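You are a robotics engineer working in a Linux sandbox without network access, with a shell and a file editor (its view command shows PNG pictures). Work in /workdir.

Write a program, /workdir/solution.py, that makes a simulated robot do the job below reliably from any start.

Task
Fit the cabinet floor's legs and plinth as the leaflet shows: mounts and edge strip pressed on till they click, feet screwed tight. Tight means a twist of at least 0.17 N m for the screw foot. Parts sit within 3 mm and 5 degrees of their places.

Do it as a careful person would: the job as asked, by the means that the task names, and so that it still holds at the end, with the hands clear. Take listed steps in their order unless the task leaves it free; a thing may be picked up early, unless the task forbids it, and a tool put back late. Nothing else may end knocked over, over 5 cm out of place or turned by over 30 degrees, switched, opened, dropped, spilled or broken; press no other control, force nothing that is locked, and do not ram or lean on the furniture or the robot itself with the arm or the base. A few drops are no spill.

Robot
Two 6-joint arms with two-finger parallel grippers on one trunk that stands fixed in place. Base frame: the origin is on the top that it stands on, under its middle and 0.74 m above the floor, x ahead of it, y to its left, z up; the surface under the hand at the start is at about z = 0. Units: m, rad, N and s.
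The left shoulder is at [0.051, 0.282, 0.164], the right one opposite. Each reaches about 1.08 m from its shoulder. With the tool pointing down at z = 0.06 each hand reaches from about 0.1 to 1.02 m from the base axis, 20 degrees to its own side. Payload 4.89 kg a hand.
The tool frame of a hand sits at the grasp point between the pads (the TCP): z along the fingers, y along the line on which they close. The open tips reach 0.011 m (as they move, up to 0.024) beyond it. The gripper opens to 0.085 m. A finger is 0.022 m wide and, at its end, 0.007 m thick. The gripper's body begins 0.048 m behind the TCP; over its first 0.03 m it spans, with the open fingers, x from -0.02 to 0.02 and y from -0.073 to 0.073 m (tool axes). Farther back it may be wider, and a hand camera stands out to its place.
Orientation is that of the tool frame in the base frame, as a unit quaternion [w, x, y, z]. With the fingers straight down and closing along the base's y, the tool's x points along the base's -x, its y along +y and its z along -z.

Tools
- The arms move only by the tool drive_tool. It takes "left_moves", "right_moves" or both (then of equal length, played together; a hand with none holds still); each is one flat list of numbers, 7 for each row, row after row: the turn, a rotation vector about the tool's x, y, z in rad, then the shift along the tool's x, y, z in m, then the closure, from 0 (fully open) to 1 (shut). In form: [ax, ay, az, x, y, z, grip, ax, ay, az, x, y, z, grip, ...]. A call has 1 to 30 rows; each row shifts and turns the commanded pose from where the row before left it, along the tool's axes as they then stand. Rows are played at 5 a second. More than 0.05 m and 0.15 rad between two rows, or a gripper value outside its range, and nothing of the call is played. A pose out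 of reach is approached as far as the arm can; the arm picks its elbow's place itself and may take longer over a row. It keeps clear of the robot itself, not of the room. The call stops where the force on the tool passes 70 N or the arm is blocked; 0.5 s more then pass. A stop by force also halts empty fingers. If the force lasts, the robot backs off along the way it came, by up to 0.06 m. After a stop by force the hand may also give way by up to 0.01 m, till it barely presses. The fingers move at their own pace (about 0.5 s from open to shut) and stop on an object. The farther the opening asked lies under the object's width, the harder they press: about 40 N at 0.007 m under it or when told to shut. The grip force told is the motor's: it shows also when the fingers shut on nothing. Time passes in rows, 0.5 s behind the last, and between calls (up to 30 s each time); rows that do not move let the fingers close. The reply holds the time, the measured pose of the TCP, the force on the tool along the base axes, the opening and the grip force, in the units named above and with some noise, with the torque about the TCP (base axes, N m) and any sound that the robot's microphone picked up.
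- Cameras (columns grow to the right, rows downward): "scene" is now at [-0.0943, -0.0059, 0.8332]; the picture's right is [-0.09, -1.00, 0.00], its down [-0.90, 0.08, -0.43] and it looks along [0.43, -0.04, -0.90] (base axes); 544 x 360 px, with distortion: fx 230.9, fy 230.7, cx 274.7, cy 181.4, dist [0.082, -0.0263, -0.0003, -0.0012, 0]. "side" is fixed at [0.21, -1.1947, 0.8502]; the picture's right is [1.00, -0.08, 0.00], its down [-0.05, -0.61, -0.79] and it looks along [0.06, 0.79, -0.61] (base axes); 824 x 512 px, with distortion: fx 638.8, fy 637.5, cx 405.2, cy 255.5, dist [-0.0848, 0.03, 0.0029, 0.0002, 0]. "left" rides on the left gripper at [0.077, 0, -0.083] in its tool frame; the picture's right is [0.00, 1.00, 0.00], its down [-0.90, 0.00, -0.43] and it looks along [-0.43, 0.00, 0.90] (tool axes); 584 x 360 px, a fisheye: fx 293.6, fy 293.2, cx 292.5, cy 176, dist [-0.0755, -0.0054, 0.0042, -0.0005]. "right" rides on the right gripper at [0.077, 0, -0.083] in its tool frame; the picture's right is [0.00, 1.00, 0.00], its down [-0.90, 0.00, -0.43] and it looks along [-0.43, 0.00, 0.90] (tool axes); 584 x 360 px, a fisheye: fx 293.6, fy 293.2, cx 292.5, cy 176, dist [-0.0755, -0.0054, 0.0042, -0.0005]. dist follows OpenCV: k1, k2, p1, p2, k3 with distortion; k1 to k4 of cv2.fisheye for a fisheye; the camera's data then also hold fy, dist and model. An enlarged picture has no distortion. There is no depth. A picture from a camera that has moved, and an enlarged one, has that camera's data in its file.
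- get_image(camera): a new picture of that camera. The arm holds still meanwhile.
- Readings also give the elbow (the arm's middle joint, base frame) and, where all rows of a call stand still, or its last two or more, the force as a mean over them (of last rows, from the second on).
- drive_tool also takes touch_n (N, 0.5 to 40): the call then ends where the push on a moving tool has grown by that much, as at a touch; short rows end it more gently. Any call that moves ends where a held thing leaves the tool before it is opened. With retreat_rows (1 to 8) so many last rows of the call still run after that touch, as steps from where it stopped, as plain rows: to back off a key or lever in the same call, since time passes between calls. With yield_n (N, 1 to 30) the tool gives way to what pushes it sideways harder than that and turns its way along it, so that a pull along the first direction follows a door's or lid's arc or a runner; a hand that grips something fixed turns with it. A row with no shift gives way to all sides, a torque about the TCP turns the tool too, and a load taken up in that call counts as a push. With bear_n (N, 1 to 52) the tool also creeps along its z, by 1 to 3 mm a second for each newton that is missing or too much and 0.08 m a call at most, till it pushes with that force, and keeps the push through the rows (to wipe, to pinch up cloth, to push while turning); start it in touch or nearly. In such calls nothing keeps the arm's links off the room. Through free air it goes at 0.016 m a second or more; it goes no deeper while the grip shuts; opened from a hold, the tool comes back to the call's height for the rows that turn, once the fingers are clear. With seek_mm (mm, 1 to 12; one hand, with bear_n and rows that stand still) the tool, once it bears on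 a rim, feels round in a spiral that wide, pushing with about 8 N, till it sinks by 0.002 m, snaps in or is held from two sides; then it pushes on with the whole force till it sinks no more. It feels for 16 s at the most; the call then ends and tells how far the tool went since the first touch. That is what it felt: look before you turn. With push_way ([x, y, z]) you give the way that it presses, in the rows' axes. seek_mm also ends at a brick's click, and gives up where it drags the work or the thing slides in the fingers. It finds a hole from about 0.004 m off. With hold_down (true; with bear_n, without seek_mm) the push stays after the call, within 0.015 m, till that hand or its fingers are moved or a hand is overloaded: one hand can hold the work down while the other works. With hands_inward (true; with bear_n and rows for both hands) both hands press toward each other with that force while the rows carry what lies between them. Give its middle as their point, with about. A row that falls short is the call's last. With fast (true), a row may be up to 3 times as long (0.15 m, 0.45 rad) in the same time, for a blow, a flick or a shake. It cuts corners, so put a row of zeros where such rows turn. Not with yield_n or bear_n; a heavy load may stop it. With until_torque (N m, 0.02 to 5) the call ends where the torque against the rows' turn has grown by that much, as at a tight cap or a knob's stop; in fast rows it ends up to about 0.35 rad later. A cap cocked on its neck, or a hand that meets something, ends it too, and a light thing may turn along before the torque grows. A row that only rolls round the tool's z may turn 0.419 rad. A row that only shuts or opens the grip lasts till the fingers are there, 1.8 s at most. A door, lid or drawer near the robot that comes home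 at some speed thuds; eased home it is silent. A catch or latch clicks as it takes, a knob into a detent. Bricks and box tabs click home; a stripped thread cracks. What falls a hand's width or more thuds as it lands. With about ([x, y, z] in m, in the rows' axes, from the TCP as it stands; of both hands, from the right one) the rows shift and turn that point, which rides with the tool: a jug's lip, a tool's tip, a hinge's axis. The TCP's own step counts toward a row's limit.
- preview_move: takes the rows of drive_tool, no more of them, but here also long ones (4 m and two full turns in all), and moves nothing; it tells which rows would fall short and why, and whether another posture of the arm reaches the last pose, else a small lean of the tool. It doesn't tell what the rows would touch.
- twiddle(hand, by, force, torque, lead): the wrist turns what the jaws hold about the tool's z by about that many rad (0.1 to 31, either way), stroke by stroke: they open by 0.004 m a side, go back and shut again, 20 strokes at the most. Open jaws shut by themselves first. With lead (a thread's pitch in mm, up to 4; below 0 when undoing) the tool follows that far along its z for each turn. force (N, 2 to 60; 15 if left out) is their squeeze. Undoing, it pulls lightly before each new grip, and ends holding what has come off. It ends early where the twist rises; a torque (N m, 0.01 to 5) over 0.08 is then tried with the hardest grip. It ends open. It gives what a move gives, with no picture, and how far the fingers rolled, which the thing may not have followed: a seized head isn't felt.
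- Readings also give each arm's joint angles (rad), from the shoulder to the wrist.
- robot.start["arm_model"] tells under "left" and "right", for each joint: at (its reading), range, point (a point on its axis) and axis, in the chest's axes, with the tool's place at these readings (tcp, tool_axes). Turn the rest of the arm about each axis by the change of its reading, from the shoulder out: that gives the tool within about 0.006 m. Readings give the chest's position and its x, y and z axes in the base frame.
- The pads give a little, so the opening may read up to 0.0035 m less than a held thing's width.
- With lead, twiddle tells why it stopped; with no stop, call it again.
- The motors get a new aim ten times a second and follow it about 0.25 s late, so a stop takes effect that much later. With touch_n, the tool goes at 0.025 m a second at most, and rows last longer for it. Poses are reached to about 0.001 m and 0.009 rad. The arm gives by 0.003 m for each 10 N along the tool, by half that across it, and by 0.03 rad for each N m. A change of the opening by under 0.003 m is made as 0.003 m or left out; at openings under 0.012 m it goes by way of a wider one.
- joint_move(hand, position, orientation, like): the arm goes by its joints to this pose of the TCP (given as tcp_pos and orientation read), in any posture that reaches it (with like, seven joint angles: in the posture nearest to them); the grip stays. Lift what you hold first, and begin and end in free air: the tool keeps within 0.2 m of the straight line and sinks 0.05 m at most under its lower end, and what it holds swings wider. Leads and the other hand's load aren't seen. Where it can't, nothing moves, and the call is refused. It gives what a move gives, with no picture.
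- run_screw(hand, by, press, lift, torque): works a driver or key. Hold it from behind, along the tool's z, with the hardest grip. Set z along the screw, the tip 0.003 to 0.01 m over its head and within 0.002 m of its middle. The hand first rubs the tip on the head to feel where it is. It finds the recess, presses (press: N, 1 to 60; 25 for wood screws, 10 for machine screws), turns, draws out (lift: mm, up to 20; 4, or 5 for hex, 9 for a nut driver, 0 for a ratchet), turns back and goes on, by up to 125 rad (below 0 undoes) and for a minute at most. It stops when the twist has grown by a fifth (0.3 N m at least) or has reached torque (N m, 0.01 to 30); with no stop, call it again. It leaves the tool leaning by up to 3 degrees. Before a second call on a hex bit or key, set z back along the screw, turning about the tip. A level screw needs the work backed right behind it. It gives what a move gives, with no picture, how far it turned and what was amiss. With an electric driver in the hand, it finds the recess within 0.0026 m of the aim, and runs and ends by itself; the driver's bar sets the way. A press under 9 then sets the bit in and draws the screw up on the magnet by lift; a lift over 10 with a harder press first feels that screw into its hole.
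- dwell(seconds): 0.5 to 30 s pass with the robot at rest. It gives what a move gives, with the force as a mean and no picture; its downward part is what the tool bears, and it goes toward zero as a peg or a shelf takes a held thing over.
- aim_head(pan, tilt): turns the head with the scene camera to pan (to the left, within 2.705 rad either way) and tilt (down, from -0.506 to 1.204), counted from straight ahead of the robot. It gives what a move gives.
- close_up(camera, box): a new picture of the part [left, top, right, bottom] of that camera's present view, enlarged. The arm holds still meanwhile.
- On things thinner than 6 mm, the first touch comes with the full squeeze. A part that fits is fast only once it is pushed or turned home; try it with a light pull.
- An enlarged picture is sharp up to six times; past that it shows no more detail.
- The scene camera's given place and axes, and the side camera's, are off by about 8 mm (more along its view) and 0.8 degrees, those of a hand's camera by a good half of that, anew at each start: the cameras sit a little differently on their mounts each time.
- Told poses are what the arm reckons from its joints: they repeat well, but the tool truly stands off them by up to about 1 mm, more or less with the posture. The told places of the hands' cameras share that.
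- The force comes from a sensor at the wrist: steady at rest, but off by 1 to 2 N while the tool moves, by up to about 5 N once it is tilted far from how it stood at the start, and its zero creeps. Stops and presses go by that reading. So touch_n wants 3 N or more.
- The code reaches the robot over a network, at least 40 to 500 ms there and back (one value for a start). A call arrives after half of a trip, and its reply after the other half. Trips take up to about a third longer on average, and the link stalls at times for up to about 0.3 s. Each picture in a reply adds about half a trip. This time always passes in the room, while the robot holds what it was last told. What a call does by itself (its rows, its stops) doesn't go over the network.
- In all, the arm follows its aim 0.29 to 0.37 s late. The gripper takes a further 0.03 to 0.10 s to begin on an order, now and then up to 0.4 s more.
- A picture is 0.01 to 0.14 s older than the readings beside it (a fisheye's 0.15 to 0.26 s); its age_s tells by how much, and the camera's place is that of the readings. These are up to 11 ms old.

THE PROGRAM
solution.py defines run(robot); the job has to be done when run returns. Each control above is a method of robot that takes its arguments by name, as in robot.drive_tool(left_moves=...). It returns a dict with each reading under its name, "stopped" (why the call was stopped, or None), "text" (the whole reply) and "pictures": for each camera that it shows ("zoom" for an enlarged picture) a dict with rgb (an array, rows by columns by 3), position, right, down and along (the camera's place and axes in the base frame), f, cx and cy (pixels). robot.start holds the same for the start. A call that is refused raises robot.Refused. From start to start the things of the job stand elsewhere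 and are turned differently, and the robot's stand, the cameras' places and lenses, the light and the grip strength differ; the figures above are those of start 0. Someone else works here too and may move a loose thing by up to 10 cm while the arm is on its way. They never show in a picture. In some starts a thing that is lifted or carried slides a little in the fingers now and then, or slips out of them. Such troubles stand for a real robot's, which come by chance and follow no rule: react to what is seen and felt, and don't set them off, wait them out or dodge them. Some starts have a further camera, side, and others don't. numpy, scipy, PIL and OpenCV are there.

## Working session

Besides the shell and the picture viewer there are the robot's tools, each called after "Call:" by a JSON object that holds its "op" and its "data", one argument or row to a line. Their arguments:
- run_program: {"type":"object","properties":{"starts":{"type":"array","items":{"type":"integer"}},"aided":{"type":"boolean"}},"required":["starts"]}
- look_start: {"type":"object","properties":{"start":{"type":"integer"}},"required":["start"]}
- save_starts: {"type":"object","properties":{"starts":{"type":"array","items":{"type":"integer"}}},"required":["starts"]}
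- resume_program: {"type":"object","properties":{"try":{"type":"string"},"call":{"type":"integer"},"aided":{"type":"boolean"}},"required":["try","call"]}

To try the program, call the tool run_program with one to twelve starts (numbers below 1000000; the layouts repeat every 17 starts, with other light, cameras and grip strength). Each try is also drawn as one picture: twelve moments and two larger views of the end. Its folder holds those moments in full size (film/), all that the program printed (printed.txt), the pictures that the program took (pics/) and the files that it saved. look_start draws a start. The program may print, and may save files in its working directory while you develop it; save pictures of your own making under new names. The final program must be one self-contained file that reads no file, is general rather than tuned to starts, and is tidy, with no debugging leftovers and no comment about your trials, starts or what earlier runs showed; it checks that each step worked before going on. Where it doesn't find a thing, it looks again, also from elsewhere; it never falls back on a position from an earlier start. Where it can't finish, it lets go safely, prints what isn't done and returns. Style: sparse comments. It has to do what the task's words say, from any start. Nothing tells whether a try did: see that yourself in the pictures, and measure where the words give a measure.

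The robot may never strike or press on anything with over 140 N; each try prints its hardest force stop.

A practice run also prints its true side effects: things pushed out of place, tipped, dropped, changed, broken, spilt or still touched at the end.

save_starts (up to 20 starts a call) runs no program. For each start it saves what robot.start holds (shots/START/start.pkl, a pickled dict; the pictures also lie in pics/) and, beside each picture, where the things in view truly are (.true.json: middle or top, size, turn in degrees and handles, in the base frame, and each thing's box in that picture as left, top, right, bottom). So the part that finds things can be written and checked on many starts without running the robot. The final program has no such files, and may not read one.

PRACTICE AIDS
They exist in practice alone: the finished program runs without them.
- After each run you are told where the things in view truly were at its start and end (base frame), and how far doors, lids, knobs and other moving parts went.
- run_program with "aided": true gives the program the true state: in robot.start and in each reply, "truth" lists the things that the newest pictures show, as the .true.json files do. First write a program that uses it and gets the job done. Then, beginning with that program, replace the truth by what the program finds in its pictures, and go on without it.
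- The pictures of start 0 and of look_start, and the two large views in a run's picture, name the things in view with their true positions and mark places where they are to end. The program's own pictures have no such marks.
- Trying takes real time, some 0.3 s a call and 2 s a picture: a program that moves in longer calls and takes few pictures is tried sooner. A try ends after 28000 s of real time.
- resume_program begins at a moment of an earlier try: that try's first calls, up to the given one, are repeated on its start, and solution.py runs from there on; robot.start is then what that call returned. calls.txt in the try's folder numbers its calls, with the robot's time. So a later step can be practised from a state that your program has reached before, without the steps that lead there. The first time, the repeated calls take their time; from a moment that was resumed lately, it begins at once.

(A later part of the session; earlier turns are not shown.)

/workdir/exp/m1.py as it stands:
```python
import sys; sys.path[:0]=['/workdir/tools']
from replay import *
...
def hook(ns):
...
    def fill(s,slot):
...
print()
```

```bash
cd /workdir && cat tools/dev.py tools/past.py exp/m1.py exp/drop.py exp/dbg.py | head -330
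```

```text
import sys,os; sys.path[:0]=['/workdir/tools']
from data import *
from mont import mont
import build; globals().update(build.load())
from lay import truth
KINDS={'cabinet':PANEL,'leg mount':MOUNT,'plinth clip':CLIP,'screw foot':FOOT,'plinth board':BOARD,'plinth edge':STRIP}
def true_things(tr):
    out=[]
    for t in tr:
        for k,K in KINDS.items():
            if t['name'].startswith(k):
                T=flat_pose(*t['centre'],math.radians(t['yaw']))@pose(tipped(t['tilt']))@shift(*-K.middle)
                if not any(o.kind is K and np.linalg.norm(o.centre()-t['centre'])<0.012 for o in out): out.append(Thing(K,T))
    return out
def robot_mask(arms,q,side,gap=FULL_GAP):
    out=[capsule((0,0,0),(-0.1,0,0.85),0.045),capsule((0,0,0.01),(0,0,0.08),0.05)]
    for s,a in arms.items():
        T,links=a.links(q[s])
        out+=[capsule(p[0],r[0],rad*0.85) for p,r,rad in links[:9 if s!=side else 6]]+[capsule(a.shoulder*(1,1,0.1),a.shoulder,0.065)]
        b=ROUGH_HAND if s!=side else hand_balls(gap)
        out+=[Solid(T[0]@shift(*r[:3]),(0,0,0),grow=r[3]) for r in b if r[0]<0.04 or s!=side]
    return out
def survey_views(n,d):
    st=pickle.load(open(f'/workdir/shots/{n%17}/start.pkl','rb')); arms={s:Arm(s,st) for s in('left','right')}; eyes={s:Eye() for s in arms}
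    V=[View(p,eyes[p['side']],robot_mask(arms,p['q'],p['side'])) for p in d['views']]
    for v,p in zip(V,d['views']): v.tag=p['tag']
    return V,eyes
def draw(v,things,others=(),z=1,mask=True):
    im=np.clip(v.rgb,0,255); 
    if mask: im=im*(1-(1-v.open[...,None])*np.array([0.5,0.5,0]))+(1-v.open[...,None])*np.array([0,0,50])
    im=cv2.resize(np.clip(im,0,255).astype(np.uint8),None,fx=z,fy=z,interpolation=cv2.INTER_CUBIC)
    for t in things:
        pts,n=outline(t,v,list(others)+[s for o in things if o is not t for s in o.solids()])
        for u in (v.project(pts)+0.5)*z-0.5: cv2.circle(im,np.int32(u*8),7,(0,255,0) if t.kind.colour in('dark','red','brown') else (255,0,255),-1,cv2.LINE_AA,3)
    return im
def calibrated(n,d):
    st=pickle.load(open(f'/workdir/shots/{n%17}/start.pkl','rb')); arms={s:Arm(s,st) for s in('left','right')}; eyes={s:Eye() for s in arms}
    for s,T in pickle.load(open('/workdir/exp/eyes.pkl','rb'))[n].items(): eyes[s].T=T
    V=[View(p,eyes[p['side']],robot_mask(arms,p['q'],p['side'])) for p in d['views']]
    for v,p in zip(V,d['views']): v.tag=p['tag']
    return V
def ortho(V,z,x=(-0.1,0.85),y=(-0.75,0.75),res=0.001,grid=0.05):
    gy,gx=np.meshgrid(np.arange(y[1],y[0],-res),np.arange(x[1],x[0],-res)); P=np.dstack([gx,gy,0*gx+z]); acc=0; W=1e-9
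    for v in V:
        uv=v.project(P); w=sample(v.open,uv)*(0.4/np.linalg.norm(P-v.T[:3,3],axis=2))**12*((v.T[2,3]-z)/np.linalg.norm(P-v.T[:3,3],axis=2))**20
        acc=acc+sample(v.rgb,uv)*w[...,None]; W=W+w[...,None]
    im=(acc/W).astype(np.uint8)
    if grid:
        for a in np.arange(math.ceil(x[0]/grid)*grid,x[1],grid):
            r=int(round((x[1]-a)/res)); im[min(r,len(im)-1),::4]=(0,0,255); cv2.putText(im,'%d'%round(a*1000),(0,r),0,0.35,(0,0,255))
        for b in np.arange(math.ceil(y[0]/grid)*grid,y[1],grid):
            c=int(round((y[1]-b)/res)); im[::4,min(c,im.shape[1]-1)]=(0,0,255); cv2.putText(im,'%d'%round(b*1000),(c,10),0,0.35,(0,0,255))
    return im
def plan_picture(V,things,bench=None,res=0.0025,x=(-0.1,0.85),y=(-0.85,0.85)):
    im=ortho(V,0.02,x,y,res,0); px=lambda p: np.int32(np.column_stack([(y[1]-p[:,1])/res,(x[1]-p[:,0])/res]))
    if bench is not None: cv2.polylines(im,[cv2.convexHull(px(bench.corners()))],True,(255,255,0))
    for t in things:
        for c in t.kind.corners: cv2.polylines(im,[cv2.convexHull(px(apply(t.T,c)))],True,(255,0,255))
        cv2.putText(im,t.kind.name[:2]+('%d'%(100*t.score) if hasattr(t,'score') else ''),px(t.centre()[None])[0]+(8,-8),0,0.4,(0,0,255))
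    return im
"""job_at(run, call): the program's model at the last checkpoint before a call; view_at(job, call): that call's picture."""
import sys,glob,os; sys.path[:0]=['/workdir/tools']
from dev import *
import build as _b; NS=_b.load(); globals().update(NS)
from runs import replies, pic_of
import dev; dev.__dict__.update(NS); KINDS.update({k:NS[v.name.upper()] for k,v in KINDS.items()})
class Fake:
    Refused=Exception
    def __init__(s,R): s.start=R[0][2]
def job_at(run,call):
    R=replies(run); s=Job(Fake(R)); s.R,s.run=R,run
    cks=[int(f.split('_')[-1][:-4]) for f in glob.glob(f'/workdir/runs/{run}/ck_*.pkl')]
    ck=pickle.load(open(f'/workdir/runs/{run}/ck_{max([c for c in cks if c<=call] or [min(cks)])}.pkl','rb'))
    s.things=[Thing(NS[k],T,sc) for k,T,sc in ck['things']]; s.panel=s.of(PANEL)[0]
    s.top,s.fixtures=Solid(*ck['top']),[Solid(*f) for f in ck['fixtures']]
    for k,(i,k.place,k.done,k.turned) in ((k,v) for k,v in zip(s.slots,ck['slots'])): k.part=None if i is None else s.things[i]
    for h,v in zip(s.hands,ck['hands']): h.eye.T,h.eye.tone,h.opening,_=v; h.eye.casts=[h.eye.tone]*7
    goto(s,call); return s
def goto(s,call):
    for n,kw,o in s.R[max(1,call-30):call+1]:
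        if n!='get_image': s.state.update(o)
def view_at(s,call):
    goto(s,call); n,kw,o=s.R[call]; assert n=='get_image',call
    h=s.hands[kw['camera']=='right']; p=dict(o['pictures'][h.side]); p['rgb']=cv2.imread(pic_of(s.run,call))[:,:,::-1]; p['position']=p['position']-h.offset
    return View(p,h.eye,POST+h.shape(True)+h.other.shape(False))
def truth_at(s,call,kind):
    for c in range(call,0,-1):
        t=[t for t in true_things(s.R[c][2].get('truth') or []) if t.kind is kind]
        if t: return t
def images(s,a,b): return [c for c in range(a,b+1) if s.R[c][0]=='get_image']
def save(ims,cols=3,size=(584,360),names=None):
    if os.path.exists('/workdir/v/a.png'): os.remove('/workdir/v/a.png')
    mont(ims,'/workdir/v/a.png',cols,size,names)
import sys; sys.path[:0]=['/workdir/tools']
from replay import *
import resource
def hook(ns):
    f=ns['Job'].fill; sv=ns['Job'].survey
    def fill(s,slot):
        r=f(s,slot); print(slot.kind.name[0],rss(),resource.getrusage(0).ru_maxrss//1024,end=' | ',flush=True); return r
    def survey(s):
        print('start',rss(),end=' | '); sv(s); print('survey',rss(),resource.getrusage(0).ru_maxrss//1024,len(s.views),end=' | ',flush=True)
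    ns['Job'].fill=fill; ns['Job'].survey=survey
try: at(sys.argv[1],int(sys.argv[2]),hook)
except AssertionError as e: print('diverged',e)
print()


# development only: lets the board and the strip fall once on their way, to practise picking them up again
import random
FALLS = {}
_follow = Hand.follow
def follow(s, poses, rest=2):
    kind = s.load and s.load.kind
    if kind in LONG:
        rnd = random.Random(int(1e4 * FIRST['left_tcp_pos'][0] + 1e3 * FIRST['pictures']['left']['f']) + (kind is STRIP))
        left = FALLS.setdefault(kind, rnd.choice([4, 5, 6, 7, 8, 10, 12]) if kind is STRIP or rnd.random() < 0.75 else -1)
        if 0 < left <= len(poses):
            FALLS[kind] = -1; s.play(poses[:left]); shut = s.opening
            s.grip(s.gap + 0.006, 2); s.grip(shut, 2); log('XDROP', kind.name, mm(s.T[:3, 3]), s.gap)
            raise Setback('dropped on purpose')
        FALLS[kind] = left - len(poses)
    return _follow(s, poses, rest)
Hand.follow = follow


# ================================================================ development only
import time, traceback, pickle
LOG = open('log.txt', 'w')
def log(*a): print('%5.0f' % Spy.now, '#%d' % Spy.calls, *a, file=LOG, flush=True)
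mm = lambda v: '(' + ','.join('%.1f' % (1000 * x) for x in np.atleast_1d(v)) + ')'
dg = lambda a: '%.1f' % math.degrees(a)
NAMES = {'panel': 'cabinet', 'mount': 'leg mount', 'clip': 'plinth clip', 'foot': 'screw foot', 'board': 'plinth board', 'strip': 'plinth edge'}
REC = open('replies.pkl', 'wb')
def bare(r): return {**r, 'pictures': {k: {a: b for a, b in p.items() if a != 'rgb'} for k, p in (r.get('pictures') or {}).items()}}
class Spy:
    now, calls, truth, last = 0.0, 0, [], ''
    def __init__(s, r): s.r, s.start, s.Refused = r, r.start, r.Refused
    def __getattr__(s, name):
        def call(**kw):
            out = getattr(s.r, name)(**kw); Spy.calls += 1; Spy.now = out.get('time', Spy.now)
            if name == 'get_image': Spy.truth = (Spy.truth if Spy.last == name else []) + (out.get('truth') or [])
            Spy.last = name; pickle.dump((name, kw, bare(out)), REC); REC.flush()
            if name == 'get_image' and out.get('heard'): log('     HEARD', out['heard'])
            if name == 'drive_tool':
                side = 'left' if 'left_moves' in kw else 'right'; opt = {k: v for k, v in kw.items() if 'moves' not in k and k != 'push_way'}
                if out.get('heard') or opt or out['stopped']:
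                    log('    ', side[0], opt, len(kw[side + '_moves']) // 7, 'p', mm(out[side + '_tcp_pos']), 'F', out[side + '_force'], 'T', out[side + '_torque'], 'gap', out[side + '_finger_gap'], 'q5', out[side + '_joint angles'][6], 'HEARD ' + str(out['heard']) if out.get('heard') else '', (out['stopped'] or '')[:110])
            return out
        return call
def err(t):
    c = [u for u in Spy.truth if u['name'].startswith(NAMES.get(t.kind.name, '?'))]
    if not c: return 'at ' + mm(t.centre())
    u = min(c, key=lambda u: np.linalg.norm(u['centre'] - t.centre()))
    T = flat_pose(0, 0, 0, math.radians(u['yaw'])) @ pose(tipped(u.get('tilt', 0)))
    yaw = wrap(yaw_of(t.T) - math.radians(u['yaw']), math.pi) if t.kind.period else 0
    return 'err %s yaw %s tilt %s/%s' % (mm(t.centre() - u['centre']), dg(yaw), dg(angle_between(t.T[:3, 2], Z)), u.get('tilt', 0))
def spy(cls, name, show):
    old = getattr(cls, name)
    def new(s, *a, **k):
        t = time.process_time()
        try: out = old(s, *a, **k)
        except Setback as e: log(name, 'SETBACK', e); raise
        text = show(s, out, *a, **k)
        if text: log(name, text, '[%.1fs]' % (time.process_time() - t) if time.process_time() - t > 2 else '')
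        return out
    setattr(cls, name, new)
ln = lambda T: round(math.degrees(angle_between(T[:3, 2], -Z)))
spy(Job, 'survey', lambda s, o: ' '.join('%s%d%s' % (t.kind.name[:2], 100 * t.score, mm(t.centre()).replace('.0', '')) for t in s.things))
spy(Job, 'next_move', lambda s, m, *a: 'NONE' if not m else '%s %s %s cost %.1f w%d lean %d,%d %s to %s' % (m.hand.side, m.thing.kind.name, mm(m.thing.centre()), m.cost, 1000 * m.width, ln(m.thing.T @ m.grasp), ln(m.target @ m.grasp), 'FINAL' if m.final else 'detour', mm(m.target[:3, 3])))
spy(Job, 'inspect', lambda s, o, t, v: err(t))
spy(Job, 'take', lambda s, o, m: '%s gap %.1f' % (o, 1000 * m.hand.gap))
spy(Job, 'check_hold', lambda s, o, h, v: '%.2f %s hold %s' % (o, err(h.load), mm(inv(h.hold)[:3, 3])))
spy(Job, 'follow_panel', lambda s, o, v: '%s %s at %s %s' % (o, err(s.panel), mm(s.panel.T[:3, 3]), dg(yaw_of(s.panel.T))))
spy(Job, 'track_plinth', lambda s, o, v: '%.2f %s off %s lean %s' % (o, err(s.slots[-2].part), mm(s.slots[-2].place[:3, 3] - PLINTH), dg(-math.asin(s.slots[-2].place[1, 2]))))
spy(Job, 'relatch', lambda s, o, slot: '%s loose %d' % (mm(slot.part.centre()), s.unsnapped()))
spy(Job, 'low_side', lambda s, o, a: '' if o is None and not a else '%s %s' % (o, np.round(s.up, 3)))
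spy(Job, 'level_panel', lambda s, o: '')
spy(Job, 'press_strip', lambda s, o: 'loose %d' % s.unsnapped())
spy(Job, 'lower', lambda s, o, *a: mm(o))
spy(Job, 'search', lambda s, o, k, *a, **kw: '' if o and not a else '%s %s' % (k.name, o))
spy(Job, 'look', lambda s, o, p, *a, **k: '%s %s' % (mm(p), bool(o)))
spy(Job, 'watch', lambda s, o, h: 'none' if len(o) < 2 else 'from %s in tool' % mm(inv(h.T)[:3, :3] @ ((o[1].T @ CAMERA)[:3, 3] - h.load.centre())))
spy(Job, 'stroke', lambda s, o, h, slot, a: '%s turned %.1f' % (o, slot.turned))
for _n in 'click_in', 'slide_on', 'drop_in', 'cap': spy(Job, _n, lambda s, o, h, slot: '%s h %s' % (o, mm(s.height(h, slot))))
def checkpoint(s):
    sol = lambda o: (o.T, o.half, o.corner, o.grow)
    pickle.dump(dict(things=[(t.kind.name.upper(), t.T, t.score) for t in s.things], top=sol(s.top), fixtures=[sol(f) for f in s.fixtures],
        slots=[(s.things.index(k.part) if k.part else None, k.place, k.done, k.turned) for k in s.slots], start=FIRST,
        hands=[(h.eye.T, h.eye.tone, h.opening, None) for h in s.hands], state=bare(s.state), calls=Spy.calls), open('ck_%d.pkl' % Spy.calls, 'wb'))
def restore(s, ck):
    s.things = [Thing(globals()[k], T, sc) for k, T, sc in ck['things']]; s.homes = {t.kind: t.T for t in s.things}; s.panel = s.of(PANEL)[0]
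    s.top, s.fixtures = Solid(*ck['top']), [Solid(*f) for f in ck['fixtures']]; s.state.update(ck['state']); Spy.calls = ck['calls']
    for k, (i, k.place, k.done, k.turned) in ((k, v) for k, v in zip(s.slots, ck['slots'])): k.part = None if i is None else s.things[i]
    if 'home' in ck: s.state.update(snaps=ck['home'], pops=0)
    for h, v in zip(s.hands, ck['hands']): h.eye.T, h.eye.tone, h.opening, _ = v; h.eye.casts = [h.eye.tone] * 7
spy(Job, 'fill', lambda s, o, slot: '======== %s %s loose %d' % (slot.kind.name, o, s.unsnapped()))
def truth_line(): 
    seen = {}
    for t in Spy.truth:
        if any(k in t['name'] for k in ('clip', 'board', 'panel', 'mount', 'strip')): seen[(t['name'].split()[1][:2], *[round(1000 * v) for v in t['centre']])] = t['tilt']
    return ' '.join('%s(%d,%d,%d t%d)' % (*k, v) for k, v in seen.items())
spy(Job, 'check', lambda s, o, slot: checkpoint(s) or '')
spy(Job, 'true_up', lambda s, o: '%s %s' % (s.upright, truth_line()))
spy(Job, 'straighten', lambda s, o, h: 'F %s h %s' % (np.round(s.panel.T[:3, :3].T @ (h.reading('force') - h.tare[0]), 1), mm((inv(s.panel.T) @ h.T @ h.hold)[:3, 3] - PLINTH)))
spy(Job, 'review', lambda s, o, t, v: '%s %s %s z %s' % (t.kind.name, o, err(t), np.round(t.T[:3, 2], 1)))
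spy(Job, 'track', lambda s, o, v: '')
spy(Job, 'screw', lambda s, o, v: '')
spy(Job, 'finish', lambda s, o: 'loose %d' % s.unsnapped())
spy(Job, 'recover', lambda s, o: '')
spy(Job, 'seat', lambda s, o, *a: '')
_run = run
def run(robot):
    global FIRST
    robot = Spy(robot); FIRST = robot.start
    if robot.start.get('time', 0) > 1:
        ck = pickle.load(open(open('/workdir/exp/resume.txt').read().strip(), 'rb')); FIRST = robot.start = ck['start']
        Job.survey = lambda s: restore(s, ck); _c = Job.check; c0 = ck['calls']
        Job.check = lambda s, slot: Spy.calls > c0 and _c(s, slot)
    pickle.dump(bare(robot.start), REC)
    try: _run(robot)
    except Exception: log(traceback.format_exc()); print(traceback.format_exc()[-600:])
    log('cpu', time.process_time())
```

```bash
cd /workdir && cp -r src /tmp/src_045 && grep -n "\.open\|\.shades\|\.rgb\|\.colour(" src/*.py tools/*.py exp/smoke.py exp/c4.py exp/s1[0-3].py | cut -c1-170; cat tools/ed.py; cat tools/replay.py; cat exp/c4.py
```

```text
src/e_view.py:52:        self.rgb = cv2.GaussianBlur(np.asarray(picture["rgb"], np.float32), (0, 0), 0.7)
src/e_view.py:55:        r, g, b = cv2.split(np.log(self.rgb + 4))
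src/e_view.py:56:        self.shades = np.dstack([g, r - g, g - b])
src/e_view.py:57:        some = self.shades[2::4, 2::4]
src/e_view.py:59:        self.shades -= eye.tone.astype(np.float32)
src/e_view.py:61:        self.shades[..., 0] -= cv2.resize(spread(some[..., 0] * bench) / (spread(bench) + 0.02), g.shape[::-1])
src/e_view.py:77:        self.open = np.zeros(self.rgb.shape[:2], np.float32)
src/e_view.py:78:        cv2.circle(self.open, np.int32(self.centre), int(0.95 * self.focal[0]) if self.bend is not None else 2000, 1, -1)
src/e_view.py:79:        self.open[:2] = self.open[-2:] = self.open[:, :2] = self.open[:, -2:] = 0
src/e_view.py:86:                    cv2.circle(self.open, np.int32(uv.round()), int(self.focal[0] * math.asin(s.grow / d) + 4), 0, -1)
src/e_view.py:90:            self.maps[name] = COLOURS[name](*cv2.split(self.shades)).astype(np.float32)
src/f_fit.py:14:        keep = keep[sample(view.open, uv[keep]) > 0.99]
src/f_fit.py:32:    step = np.linalg.norm(np.gradient(sample(view.rgb, uv), axis=1), axis=2)
src/f_fit.py:33:    inside, clear = sample(view.colour(colour), uv), sample(view.open, uv)
src/g_find.py:16:        clear = sample(view.open, uv)
src/g_find.py:17:        seen, shown = seen + clear, shown + clear * sample(view.colour("bench"), uv)
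src/g_find.py:45:            weight = sample(view.open, uv) * above(height / far, 0.5, 0.1) * 0.4 / far
src/g_find.py:51:                self.layers.append((camera, weight, weight * sample(view.colour(kind.colour), uv)))
src/g_find.py:138:        shown = (sample(view.open, uv).min(0) > 0.99) & (way @ T[:3, 2] < -1.1 * (way * way).sum(1) - 0.02)
src/g_find.py:139:        shade = sample(view.shades[..., 0], uv)[:, shown]
src/g_find.py:243:        weight = sample(view.open, uv) * above(-unit(way)[..., 2], 0.7, 0.1)
src/g_find.py:244:        dent = cv2.morphologyEx(sample(view.shades[..., 0], uv), cv2.MORPH_BLACKHAT, np.ones((13, 13)))
src/h_robot.py:22:        self.eye, self.opening = Eye(), FULL_GAP
src/h_robot.py:45:        return hand_balls(self.opening)
src/h_robot.py:63:        grip = float(np.clip(1 - self.opening / FULL_GAP, 0, 1))
src/h_robot.py:95:        self.opening = min(opening, FULL_GAP)
src/h_robot.py:104:        return self.gap < self.opening + 0.002
src/i_survey.py:43:            clear = sample(view.open, view.project(grid)) * ~hidden(grid + 0.01 * Z, view.T[:3, 3], solids)
src/i_survey.py:105:        blue = [sum((sample(v.colour("blue"), uv) * sample(v.open, uv)).sum()
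src/j_plan.py:75:        self.width, self.opening, self.target = width, min(opening, FULL_GAP), target
src/k_carry.py:62:        hand.opening, hand.aim = move.opening, planned
src/k_carry.py:79:        hand.exit, opening = hand.T, hand.opening
src/k_carry.py:97:        hand.opening = family.width
src/k_carry.py:152:        taker.opening = move.sequel.opening
src/k_carry.py:160:        hand.grip(hand.opening + SQUEEZE + 0.01, 2)
src/k_carry.py:190:            if not hand.load and hand.gap > hand.opening + 0.0015:
src/l_job.py:293:            hand.opening = move.opening
src/l_job.py:321:        hand.opening = 0.066
tools/dev.py:29:    im=np.clip(v.rgb,0,255); 
tools/dev.py:30:    if mask: im=im*(1-(1-v.open[...,None])*np.array([0.5,0.5,0]))+(1-v.open[...,None])*np.array([0,0,50])
tools/dev.py:45:        uv=v.project(P); w=sample(v.open,uv)*(0.4/np.linalg.norm(P-v.T[:3,3],axis=2))**12*((v.T[2,3]-z)/np.linalg.norm(P-v.T[:3,3],axis=2))**20
tools/dev.py:46:        acc=acc+sample(v.rgb,uv)*w[...,None]; W=W+w[...,None]
tools/past.py:17:    for h,v in zip(s.hands,ck['hands']): h.eye.T,h.eye.tone,h.opening,_=v; h.eye.casts=[h.eye.tone]*7
exp/smoke.py:17:ns['Hand'].gap=property(lambda s:s.opening+(0.008 if getattr(s,'sq',0) else 0))
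exp/smoke.py:19:def g(s,o,rows=1): s.sq=o<s.opening; s.sq and setattr(s,'sq',1); og(s,o,rows)
exp/c4.py:17:    save([draw(v,f) for v in V]+[np.uint8(255*v.colour('wood'))[...,None].repeat(3,2) for v in V],4,(438,270))
exp/s13.py:18:                t.T=tr@shift(d); hand.load=t; hand.hold=inv(hand.T)@t.T; hand.opening=0.001
def sub(f, a, b, n=1):
    f = '/workdir/' + f
    s = open(f).read(); assert s.count(a) >= 1, (f, a); open(f, 'w').write(s.replace(a, b, n))
def swap(f, name, new, indent='    '):
    """replace a whole def by new text"""
    indent = " " * indent if isinstance(indent, int) else indent; import re
    f = '/workdir/' + f; s = open(f).read()
    m = re.search(r'^%sdef %s\(.*?(?=^\n*(?:%s\S|\S)(?<!\)))' % (indent, name, indent), s, re.S | re.M)
    lines = s.split('\n'); i = next(k for k, l in enumerate(lines) if l.startswith('%sdef %s(' % (indent, name)))
    j = i + 1
    while j < len(lines) and (not lines[j].strip() or lines[j].startswith(indent + ' ')): j += 1
    while not lines[j - 1].strip(): j -= 1
    if not new.strip(): j += 1
    open(f, 'w').write('\n'.join(lines[:i] + (new.strip('\n').split('\n') if new.strip() else []) + lines[j:]))
"""Offline: ns, job = at(run, call) replays a run's own solution.py up to a call; from_ck loads a checkpoint into the present source."""
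import sys,os,re,glob,pickle; sys.path[:0]=['/workdir/tools']
import numpy as np, cv2
from runs import replies, tr
import build
np.set_printoptions(precision=4,suppress=True,linewidth=170)
class End(BaseException): pass
class Replay:
    class Refused(Exception): pass
    def __init__(s,run,upto=10**9):
        s.R=replies(run); s.k=0; s.upto=upto; s.run=run
        s.pics=iter(sorted((f for f in glob.glob(f'/workdir/runs/{run}/pics/*.png') if not f.split('/')[-1].startswith('000')),key=lambda f:int(re.findall(r'(\d+)_[a-z]+.png',f)[0])))
        s.start=s.R[0][2]
        for c,p in s.start['pictures'].items(): p['rgb']=cv2.imread(f'/workdir/runs/{run}/pics/000_{c}.png')[...,::-1].copy()
    def __getattr__(s,name):
        def call(**kw):
            s.k+=1
            if s.k>s.upto or s.k>=len(s.R): raise End()
            n,k0,r=s.R[s.k]; assert n==name,(s.k,n,name); r=dict(r); r['pictures']={c:dict(p,rgb=cv2.imread(next(s.pics))[...,::-1].copy()) for c,p in r['pictures'].items()}
            return r
        return call
def at(run,call,hook=None):
    os.makedirs('/tmp/replay',exist_ok=True); here=os.getcwd(); os.chdir('/tmp/replay')
    ns={}; exec(compile(open(f'/workdir/runs/{run}/solution.py').read(),'sol','exec'),ns); jobs=[]; init=ns['Job'].__init__
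    ns['Job'].__init__=lambda s,r:(jobs.append(s),init(s,r))[1]; ns['print']=lambda *a,**k:None
    if hook: hook(ns)
    try: ns['run'](Replay(run,call))
    except End: pass
    os.chdir(here); return ns,jobs[0]
def from_ck(run,call=None):
    from mock import Mock
    import mock
    cks=sorted(int(re.findall(r'ck_(\d+)',f)[0]) for f in glob.glob(f'/workdir/runs/{run}/ck_*.pkl')); call=call or cks[-1]
    ck=pickle.load(open(f'/workdir/runs/{run}/ck_{call}.pkl','rb')); os.makedirs('/tmp/replay',exist_ok=True); here=os.getcwd(); os.chdir('/tmp/replay')
    ns=build.load(extra=['/workdir/exp/dbg.py']); os.chdir(here); R=Mock(int(run.split('start')[1])%17); R.start=ck['start']; R.r.update(ck['state']); job=ns['Job'](R); ns['restore'](job,ck)
    R.T={h.side:h.T for h in job.hands}; return ns,job
def listing(job):
    for t in job.things: print(t.kind.name[:3],np.int32(np.round(t.centre()*1000)),'y%d t%d s%d'%(np.degrees(np.arctan2(t.T[1,0],t.T[0,0])),np.degrees(np.arccos(np.clip(t.T[2,2],-1,1))),100*t.score),end='; ')
    print()
import sys; sys.path[:0]=['/workdir/tools']
from past import *
np.set_printoptions(precision=3,suppress=True,linewidth=170)
def surveyed(run):
    s=job_at(run,0); R=s.R
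    last=min([int(l.split()[1][1:]) for l in open(f'runs/{run}/log.txt') if ' survey ' in l])
    for h in s.hands: h.eye.casts=[]
    s.views=[view_at(s,c) for c in images(s,1,last)]
    return s
if __name__=='__main__':
    s=surveyed(sys.argv[1]); known=s.of(BOARD)+s.of(LEAFLET)
    s.views=s.views[:14]
    P=Thing(PANEL,s.panel.T)
    f=find(BLOCK,s.views,s.top,known,2)
    for t in f: print(t.centre(),t.score,t.backing)
    V=facing_views(Thing(BLOCK,shift(0.33,0.35,0)),s.views)[:4]
    save([draw(v,f) for v in V]+[np.uint8(255*v.colour('wood'))[...,None].repeat(3,2) for v in V],4,(438,270))
```

```bash
cd /workdir && cat src/j_plan.py; cat exp/smoke.py | head -60
```

```text
# ---------------------------------------------------------------- choosing grasps

class Grasps:
    """Tool poses in a thing's frame, all of one width, that keep the hand off the rest of the thing."""

    def __init__(self, kind, width, specs, axes=np.eye(3), seats=True):
        poses, costs = [], []
        for point, across, lean, depth, cost in specs:
            closing = heading(math.radians(across))
            closing, approach = axes @ closing, axes @ rot(closing * math.radians(lean)) @ -Z
            for flip in 1, -1:
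                poses.append(pose(frame(approach, flip * closing), point - approach * (tip_reach(width) - depth)))
                costs.append(cost)
        T, keep = np.array(poses), True
        for back, spare in (0, 0.003), (0.012, 0.006), (0.024, 0.006), (0.04, 0.006):
            balls = hand_balls(width + spare)
            pts = (balls[:, :3] - back * Z) @ T[:, :3, :3].transpose(0, 2, 1) + T[:, None, :3, 3]
            keep &= gaps(kind.solids, pts, balls[:, 3], 0.002).min(1) > 0
        self.width, self.T, self.cost, self.seats = width, T[keep], np.array(costs)[keep], seats


def corner_drop(lean, depth=0.009):
    """How far a leaning fingertip's corner lies beyond the point that is gripped."""
    return depth * abs(math.cos(math.radians(lean))) + 0.011 * abs(math.sin(math.radians(lean)))


def grasp_table():
    """Grasps by kind; those that cannot seat a part only serve to get it out of a tight place."""
    around, skew = range(0, 360, 10), lambda a: abs(math.sin(math.radians(a)))
    along = [(x, lean) for x in np.arange(-0.12, 0.13, 0.03) for lean in (0, 20, -20, 35, -35, 50, -50)]
    aside = [(x, 12 * abs(x)) for x in (-0.12, -0.09, -0.062, 0.062, 0.09, 0.12)]
    on_tube = (0.022, 0.009, 0), (0.034, 0.009, 0.1), (0.043, 0.009, 0.3), (0.02, 0.005, 0.4), (0.034, 0.005, 0.5)
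    return {
        MOUNT: [Grasps(MOUNT, 0.034, [((0, 0, 0.0055 + corner_drop(lean)), a, lean, 0.009, 0.3 * skew(a))
                                      for a in around for lean in (0, 15, 28, 38, 46, 54, 62)]),
                Grasps(MOUNT, 0.034, [((0, 0, z), a, lean, depth, cost + 0.5 * skew(a)) for a in around
                                      for lean in range(65, 150, 10) for z, depth, cost in on_tube], seats=False),
                Grasps(MOUNT, 0.058, [((0, y, z), a, lean, 0.005, 1) for a in (0, 180) for lean in range(35, 160, 10)
                                      for y in (-0.008, 0, 0.008) for z in (-0.002, 0.006)], seats=False),
                Grasps(MOUNT, 0.061, [((x, 0, 0.0195), 90, lean, 0.007, 1.5) for x in (-0.0145, 0.0145)
                                      for lean in range(0, 360, 10)], tipped(90), False),
                Grasps(MOUNT, 0.01, [((x, 0, -0.0065), a, lean, depth, 2 - 100 * depth) for x in (-0.016, 0.016)
                                     for a in around for lean in (150, 160, 170, 180) for depth in (0.0015, 0.003)],
                       seats=False)],
        CLIP: [Grasps(CLIP, 0.044, [((0, 0, min(0.004 + corner_drop(lean), 0.016)), a, lean, 0.009, 0.2 * skew(a))
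                                    for a in around for lean in (0, 15, 30, 40, 50)]),
               Grasps(CLIP, 0.044, [((0, 0, 0.011), a, lean, 0.005, 0.5) for a in around
                                    for lean in range(60, 181, 15)], seats=False),
               Grasps(CLIP, 0.0715, [((0, -0.0138, 0.016), a, lean, 0.007, 0.8) for a in (90, 270)
                                     for lean in range(0, 181, 15)], seats=False),
               Grasps(CLIP, 0.024, [((0, y, 0.018), a, lean, 0.007, 1) for a in (0, 180) for y in (-0.038, -0.052)
                                    for lean in range(0, 181, 15)], seats=False)],
        FOOT: [Grasps(FOOT, 0.0516, [((0, 0, 0.05), a, lean, 0.013, 0.6 * (lean > 0)) for a in around
                                     for lean in (0, 15, 28, 36, 43, 50, 57, 64)]),
               Grasps(FOOT, 0.034, [((0, 0, 0.039 - corner_drop(lean)), a, lean, 0.009, 0.5) for a in around
                                    for lean in (*range(60, 130, 9), 131, 134, 137, 160, 180)], seats=False)],
        BOARD: [Grasps(BOARD, 0.012, [((x, 0, 0.064), 90, lean, 0.012, 12 * abs(x)) for x, lean in along]),
                Grasps(BOARD, 0.078, [((x, 0, 0.039), 90, lean, 0.003, cost) for x, cost in aside for lean in (0, 180)],
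                       tipped(90), False)],
        STRIP: [Grasps(STRIP, 0.0188, [((x, 0, 0.0035 + corner_drop(lean, 0.006)), 90, lean, 0.006, 12 * abs(x))
                                      for x, lean in along]),
                Grasps(STRIP, 0.0188, [((x, 0, 0.0075), 90, 180, 0.004, cost) for x, cost in aside], seats=False),
                Grasps(STRIP, 0.015, [((x, 0, 0.0075), 90, lean, 0.0055, cost) for x, cost in aside for lean in (0, 180)],
                       tipped(90), False)],
    }


class Move:
    """One carry: a hand takes a thing in a grasp and brings it to a target pose, where a sequel may take over."""

    def __init__(self, cost, hand, thing, grasp, width, opening, target):
        self.cost, self.hand, self.thing, self.grasp = cost, hand, thing, grasp
        self.width, self.opening, self.target = width, min(opening, FULL_GAP), target
        self.final, self.sequel = True, None


def awkwardness(T):
    """Grows as the tool leans and as its camera sinks to the bench."""
    lean = np.arccos(np.clip(-T[..., 2, 2], -1, 1))
    barred = np.where(lean > np.where(T[..., 2, 3] > 0.19, 1.65, 1.15), np.inf, 0)
    return lean ** 2 + 1.2 * np.maximum(0.45 - T[..., 2, :3] @ unit(CAMERA[:3, 3]), 0) + barred


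STAND_OFF, LIFT = 0.07, 0.08


class Planner(Bench):
    def __init__(self, robot):
        super().__init__(robot)
        self.grasps = grasp_table()

    def tightness(self, hand, T, rise, solids, opening):
        """A cost for each tool pose, from the room along the ways in and up; infinite where there is none."""
        balls, first = hand_balls(opening), hand.solve(T)
        least = np.where(np.isnan(first[:, 0]), -1, 0.012)
        for back, up in (0, 0), (0.02, 0), (0, 0.025), (0.045, 0), (0, rise / 2), (STAND_OFF, 0), (0, rise):
            live = np.flatnonzero(least > 0.0015)
            P = T[live].copy()
            P[:, :3, 3] += up * Z - back * P[:, :3, 2]
            q = hand.solve(P)
            free = hand.clearance(q, solids, balls, 0.012)
            least[live] = np.minimum(least[live], np.where(np.abs(q - first[live]).max(1) < 1, free, -1))
        return np.where(least > 0.0015, 0.003 / np.maximum(least, 0.0015), np.inf)

    def holds(self, hand, thing, family, poses, costs, rise, spare=0.008):
        """Adds to each grasp's cost that of holding the thing so at each pose; only the cheapest are checked."""
        T = np.array(poses)[:, None] @ family.T
        cost = costs + awkwardness(T)
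        for failure in hand.failures:
            alike = (T[..., :3, :3] * failure[:3, :3]).sum((-1, -2)) > 2.8
            cost += 1.5 * (alike & (np.linalg.norm(T[..., :3, 3] - failure[:3, 3], axis=-1) < 0.02))
        live = np.isfinite(cost)
        q = hand.solve(T[live])
        effort = 0.03 * np.abs(q - hand.q).sum(1) + 0.1 * (3 - hand.sign * q[:, 5]) * (thing.kind is FOOT and rise > LIFT)
        cost[live] += np.nan_to_num(effort, nan=np.inf)
        cost[cost.argsort(1).argsort(1) >= max(900 // len(T), 5)] = np.inf
        live = np.isfinite(cost)
        cost[live] += self.tightness(hand, T[live], rise, self.solids(hand, [thing]), family.width + spare)
        return cost

    def families(self, thing, seating):
        return [(hand, family) for hand in self.hands for family in self.grasps[thing.kind] if family.seats or not seating]

    def moves(self, thing, targets, rise, seating):
        """For each target pose, the best way to carry the thing there in one grasp, or None."""
        best, spares = [None] * len(targets), (0.014, 0.007)
        for hand, family in self.families(thing, seating):
            picks = np.vstack([self.holds(hand, thing, family, [thing.T], family.cost + 0.006 / s, LIFT, s) for s in spares])
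            costs = self.holds(hand, thing, family, targets, picks.min(0), rise)
            for n, (k, cost) in enumerate(zip(costs.argmin(1), costs.min(1))):
                if cost < (best[n].cost if best[n] else np.inf):
                    opening = family.width + spares[picks[:, k].argmin()]
                    best[n] = Move(cost, hand, thing, family.T[k], family.width, opening, targets[n])
        return best

    def free_poses(self, thing, rests):
        """Poses in which a thing would lie clear of all else on the bench, at the roomiest places."""
        grid, size = level_grid((0.42, 0, 0.012), 0.02, (12, 34)).reshape(-1, 3), thing.kind.radius
        solids = self.blockers([thing]) + self.fixtures + [s for hand in self.hands for s in hand.base()]
        room = np.minimum(gaps(solids, grid, most=0.12), -self.top.distance(grid) - 0.03)
        worth, poses = np.where(room > min(size, 0.05) + 0.015, room + 0.1 - 0.05 * np.abs(grid[:, 1]), -1), []
        while len(poses) < 72 * len(rests) and worth.max() > 0:
            spot = grid[worth.argmax()]
            worth[np.linalg.norm(grid - spot, axis=1) < 0.12] = -1
            for T in (moved(spin(k * math.pi / 6) @ rest, spot * (1, 1, 0)) for rest in rests for k in range(12)):
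                pts = thing.kind.balls(T)[:, :3]
                if size < 0.05 or min(gaps(solids, pts).min(), -self.top.distance(pts).max() - 0.01) > 0.02:
                    poses.append(T)
        return poses

    def detour(self, thing, targets, rise, coming=()):
        """A move that sets the thing down elsewhere, from where it is easier to carry to a target past coming things."""
        poses = self.free_poses(thing, thing.kind.stable)
        moves = [m for m in self.moves(thing, poses, LIFT, False) if m] if poses else []
        if not moves:
            return None
        onward, present = np.array([20 - 5 * m.target[2, 2] for m in moves]), self.things
        self.things = [*present, *coming]
        for hand, family in self.families(thing, True) if targets else []:
            costs = self.holds(hand, thing, family, targets, family.cost + 0.4, rise).min(0)
            costs = self.holds(hand, thing, family, [m.target for m in moves], costs, LIFT, 0.014)
            onward = np.minimum(onward, costs.min(1))
        self.things = present
        for move, rest in zip(moves, onward):
            move.cost, move.final = move.cost + rest, False
        return min(moves, key=lambda m: m.cost)

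    def relay(self, thing, targets, rise):
        """A move that lifts a long thing which has fallen over, for the other hand to take it by its top."""
        kind, seating, options = thing.kind, self.grasps[thing.kind][0], []
        places = [(x, y, z) for x in (0.3, 0.42) for y in (-0.25, 0, 0.25) for z in (0.22, 0.32)]
        poses = [moved(spin(k * math.pi / 2) @ kind.resting(tipped(roll)), place)
                 for place in places for k in range(4) for roll in (-90, -45, 45, 90)]
        exposure = np.array([2 * T[2, 3] - np.linalg.norm((T - self.panel.T)[:2, 3]) for T in poses])
        for hand, family in self.families(thing, False):
            picks = self.holds(hand, thing, family, [thing.T], family.cost, LIFT, 0.012)[0]
            if not family.seats and np.isfinite(picks).any():
                ends = self.holds(hand.other, thing, seating, targets, seating.cost, rise)
                gives = self.holds(hand, thing, family, poses, picks, 0) + exposure[:, None]
                costs = gives[:, :, None] + self.holds(hand.other, thing, seating, poses, ends.min(0), 0)[:, None]
                costs[:, np.abs(family.T[:, None, 0, 3] - seating.T[:, 0, 3]) < 0.055] = np.inf
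                options += [(costs[n, g, k], hand, family, poses[n], family.T[g], seating.T[k], ends[:, k].argmin())
                            for n, g, k in np.argwhere(np.isfinite(costs))]
        for cost, hand, family, T, give, take, end in sorted(options, key=lambda o: o[0])[:300]:
            own, other = (h.solve([T @ grasp @ shift(z=-back) for back in (0, STAND_OFF / 2, STAND_OFF)])
                          for h, grasp in ((hand, give), (hand.other, take)))
            room = hand.other.clearance(other, hand.body(own[0]) + hand.body(own[2]), hand_balls(0.04))
            if room.min() > 0.005 and room[2] > 0.025:
                move = Move(cost, hand, thing, give, family.width, family.width + 0.012, T)
                move.sequel = Move(0, hand.other, thing, take, seating.width, seating.width + 0.02, targets[end])
                return move
        return None

    def plan(self, things, targets, rise):
        """The next move toward bringing one of the things to one of the targets."""
        if things[0].kind in LONG and things[0].T[2, 2] < 0.7:
            return self.relay(things[0], targets, rise)
        moves = [m for thing in things for m in self.moves(thing, targets, rise, True) if m]
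        for thing in things:
            if min([m.cost for m in moves if m.final] + [m.cost - 3 for m in moves if not m.final], default=9) > 3.5:
                moves += filter(None, [self.detour(thing, targets, rise)])
        return min(moves, key=lambda m: m.cost, default=None)
import sys; sys.path[:0]=['tools']
import os
from mock import *
ns=Job.__init__.__globals__
n=int(sys.argv[1]); R=Mock(n); J=Job(R); world=true_world(n)
def fake_find(kind,views,bench,known,count,fallen=False):
    out=[t for t in world if t.kind is kind and t not in known]
    for t in out: t.score=0.9
    return out
ns['find']=fake_find; ns['find_bench']=lambda v:box((-0.07,0.77),(-0.7,0.7),1)
ns['fit']=lambda things,views,*a,**k:np.full((len(views),2),100.)
ns['refine']=lambda t,*a:Thing(t.kind,t.T,0.9); Job.unsnapped=lambda s:0
def tp(s,v): return 0.9
Job.track_plinth=tp; Hand.push=lambda s:np.zeros(3)
J.face_front=lambda:None; ns['find_blocks']=lambda *a:[t for t in world if t.kind is BLOCK]; ns['open_side']=lambda T,v:T
ns['Hand'].dropped=lambda s:False; Job.click_in=lambda s,h,slot:s.lower(h,slot,0) or True; ns['Hand'].twist=lambda s:0.3
ns['Hand'].gap=property(lambda s:s.opening+(0.008 if getattr(s,'sq',0) else 0))
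og=ns['Hand'].grip
def g(s,o,rows=1): s.sq=o<s.opening; s.sq and setattr(s,'sq',1); og(s,o,rows)
ns['Hand'].grip=g
Job.sink=lambda s,h,slot,height,**k:s.lower(h,slot,0.0005)
ost=Job.stroke
Job.stroke=lambda s,h,slot,a: ost(s,h,slot,a) or slot.turned>19
of=Job.fill
def fill(s,slot):
    t=time.time(); r=of(s,slot); print(slot.kind.name[0],r,'%.0f/%.0fs'%(R.r['time'],time.time()-t),end=' | ',flush=True); return r
Job.fill=fill
J.work(); J.finish(); print('end',R.r['time'])
```

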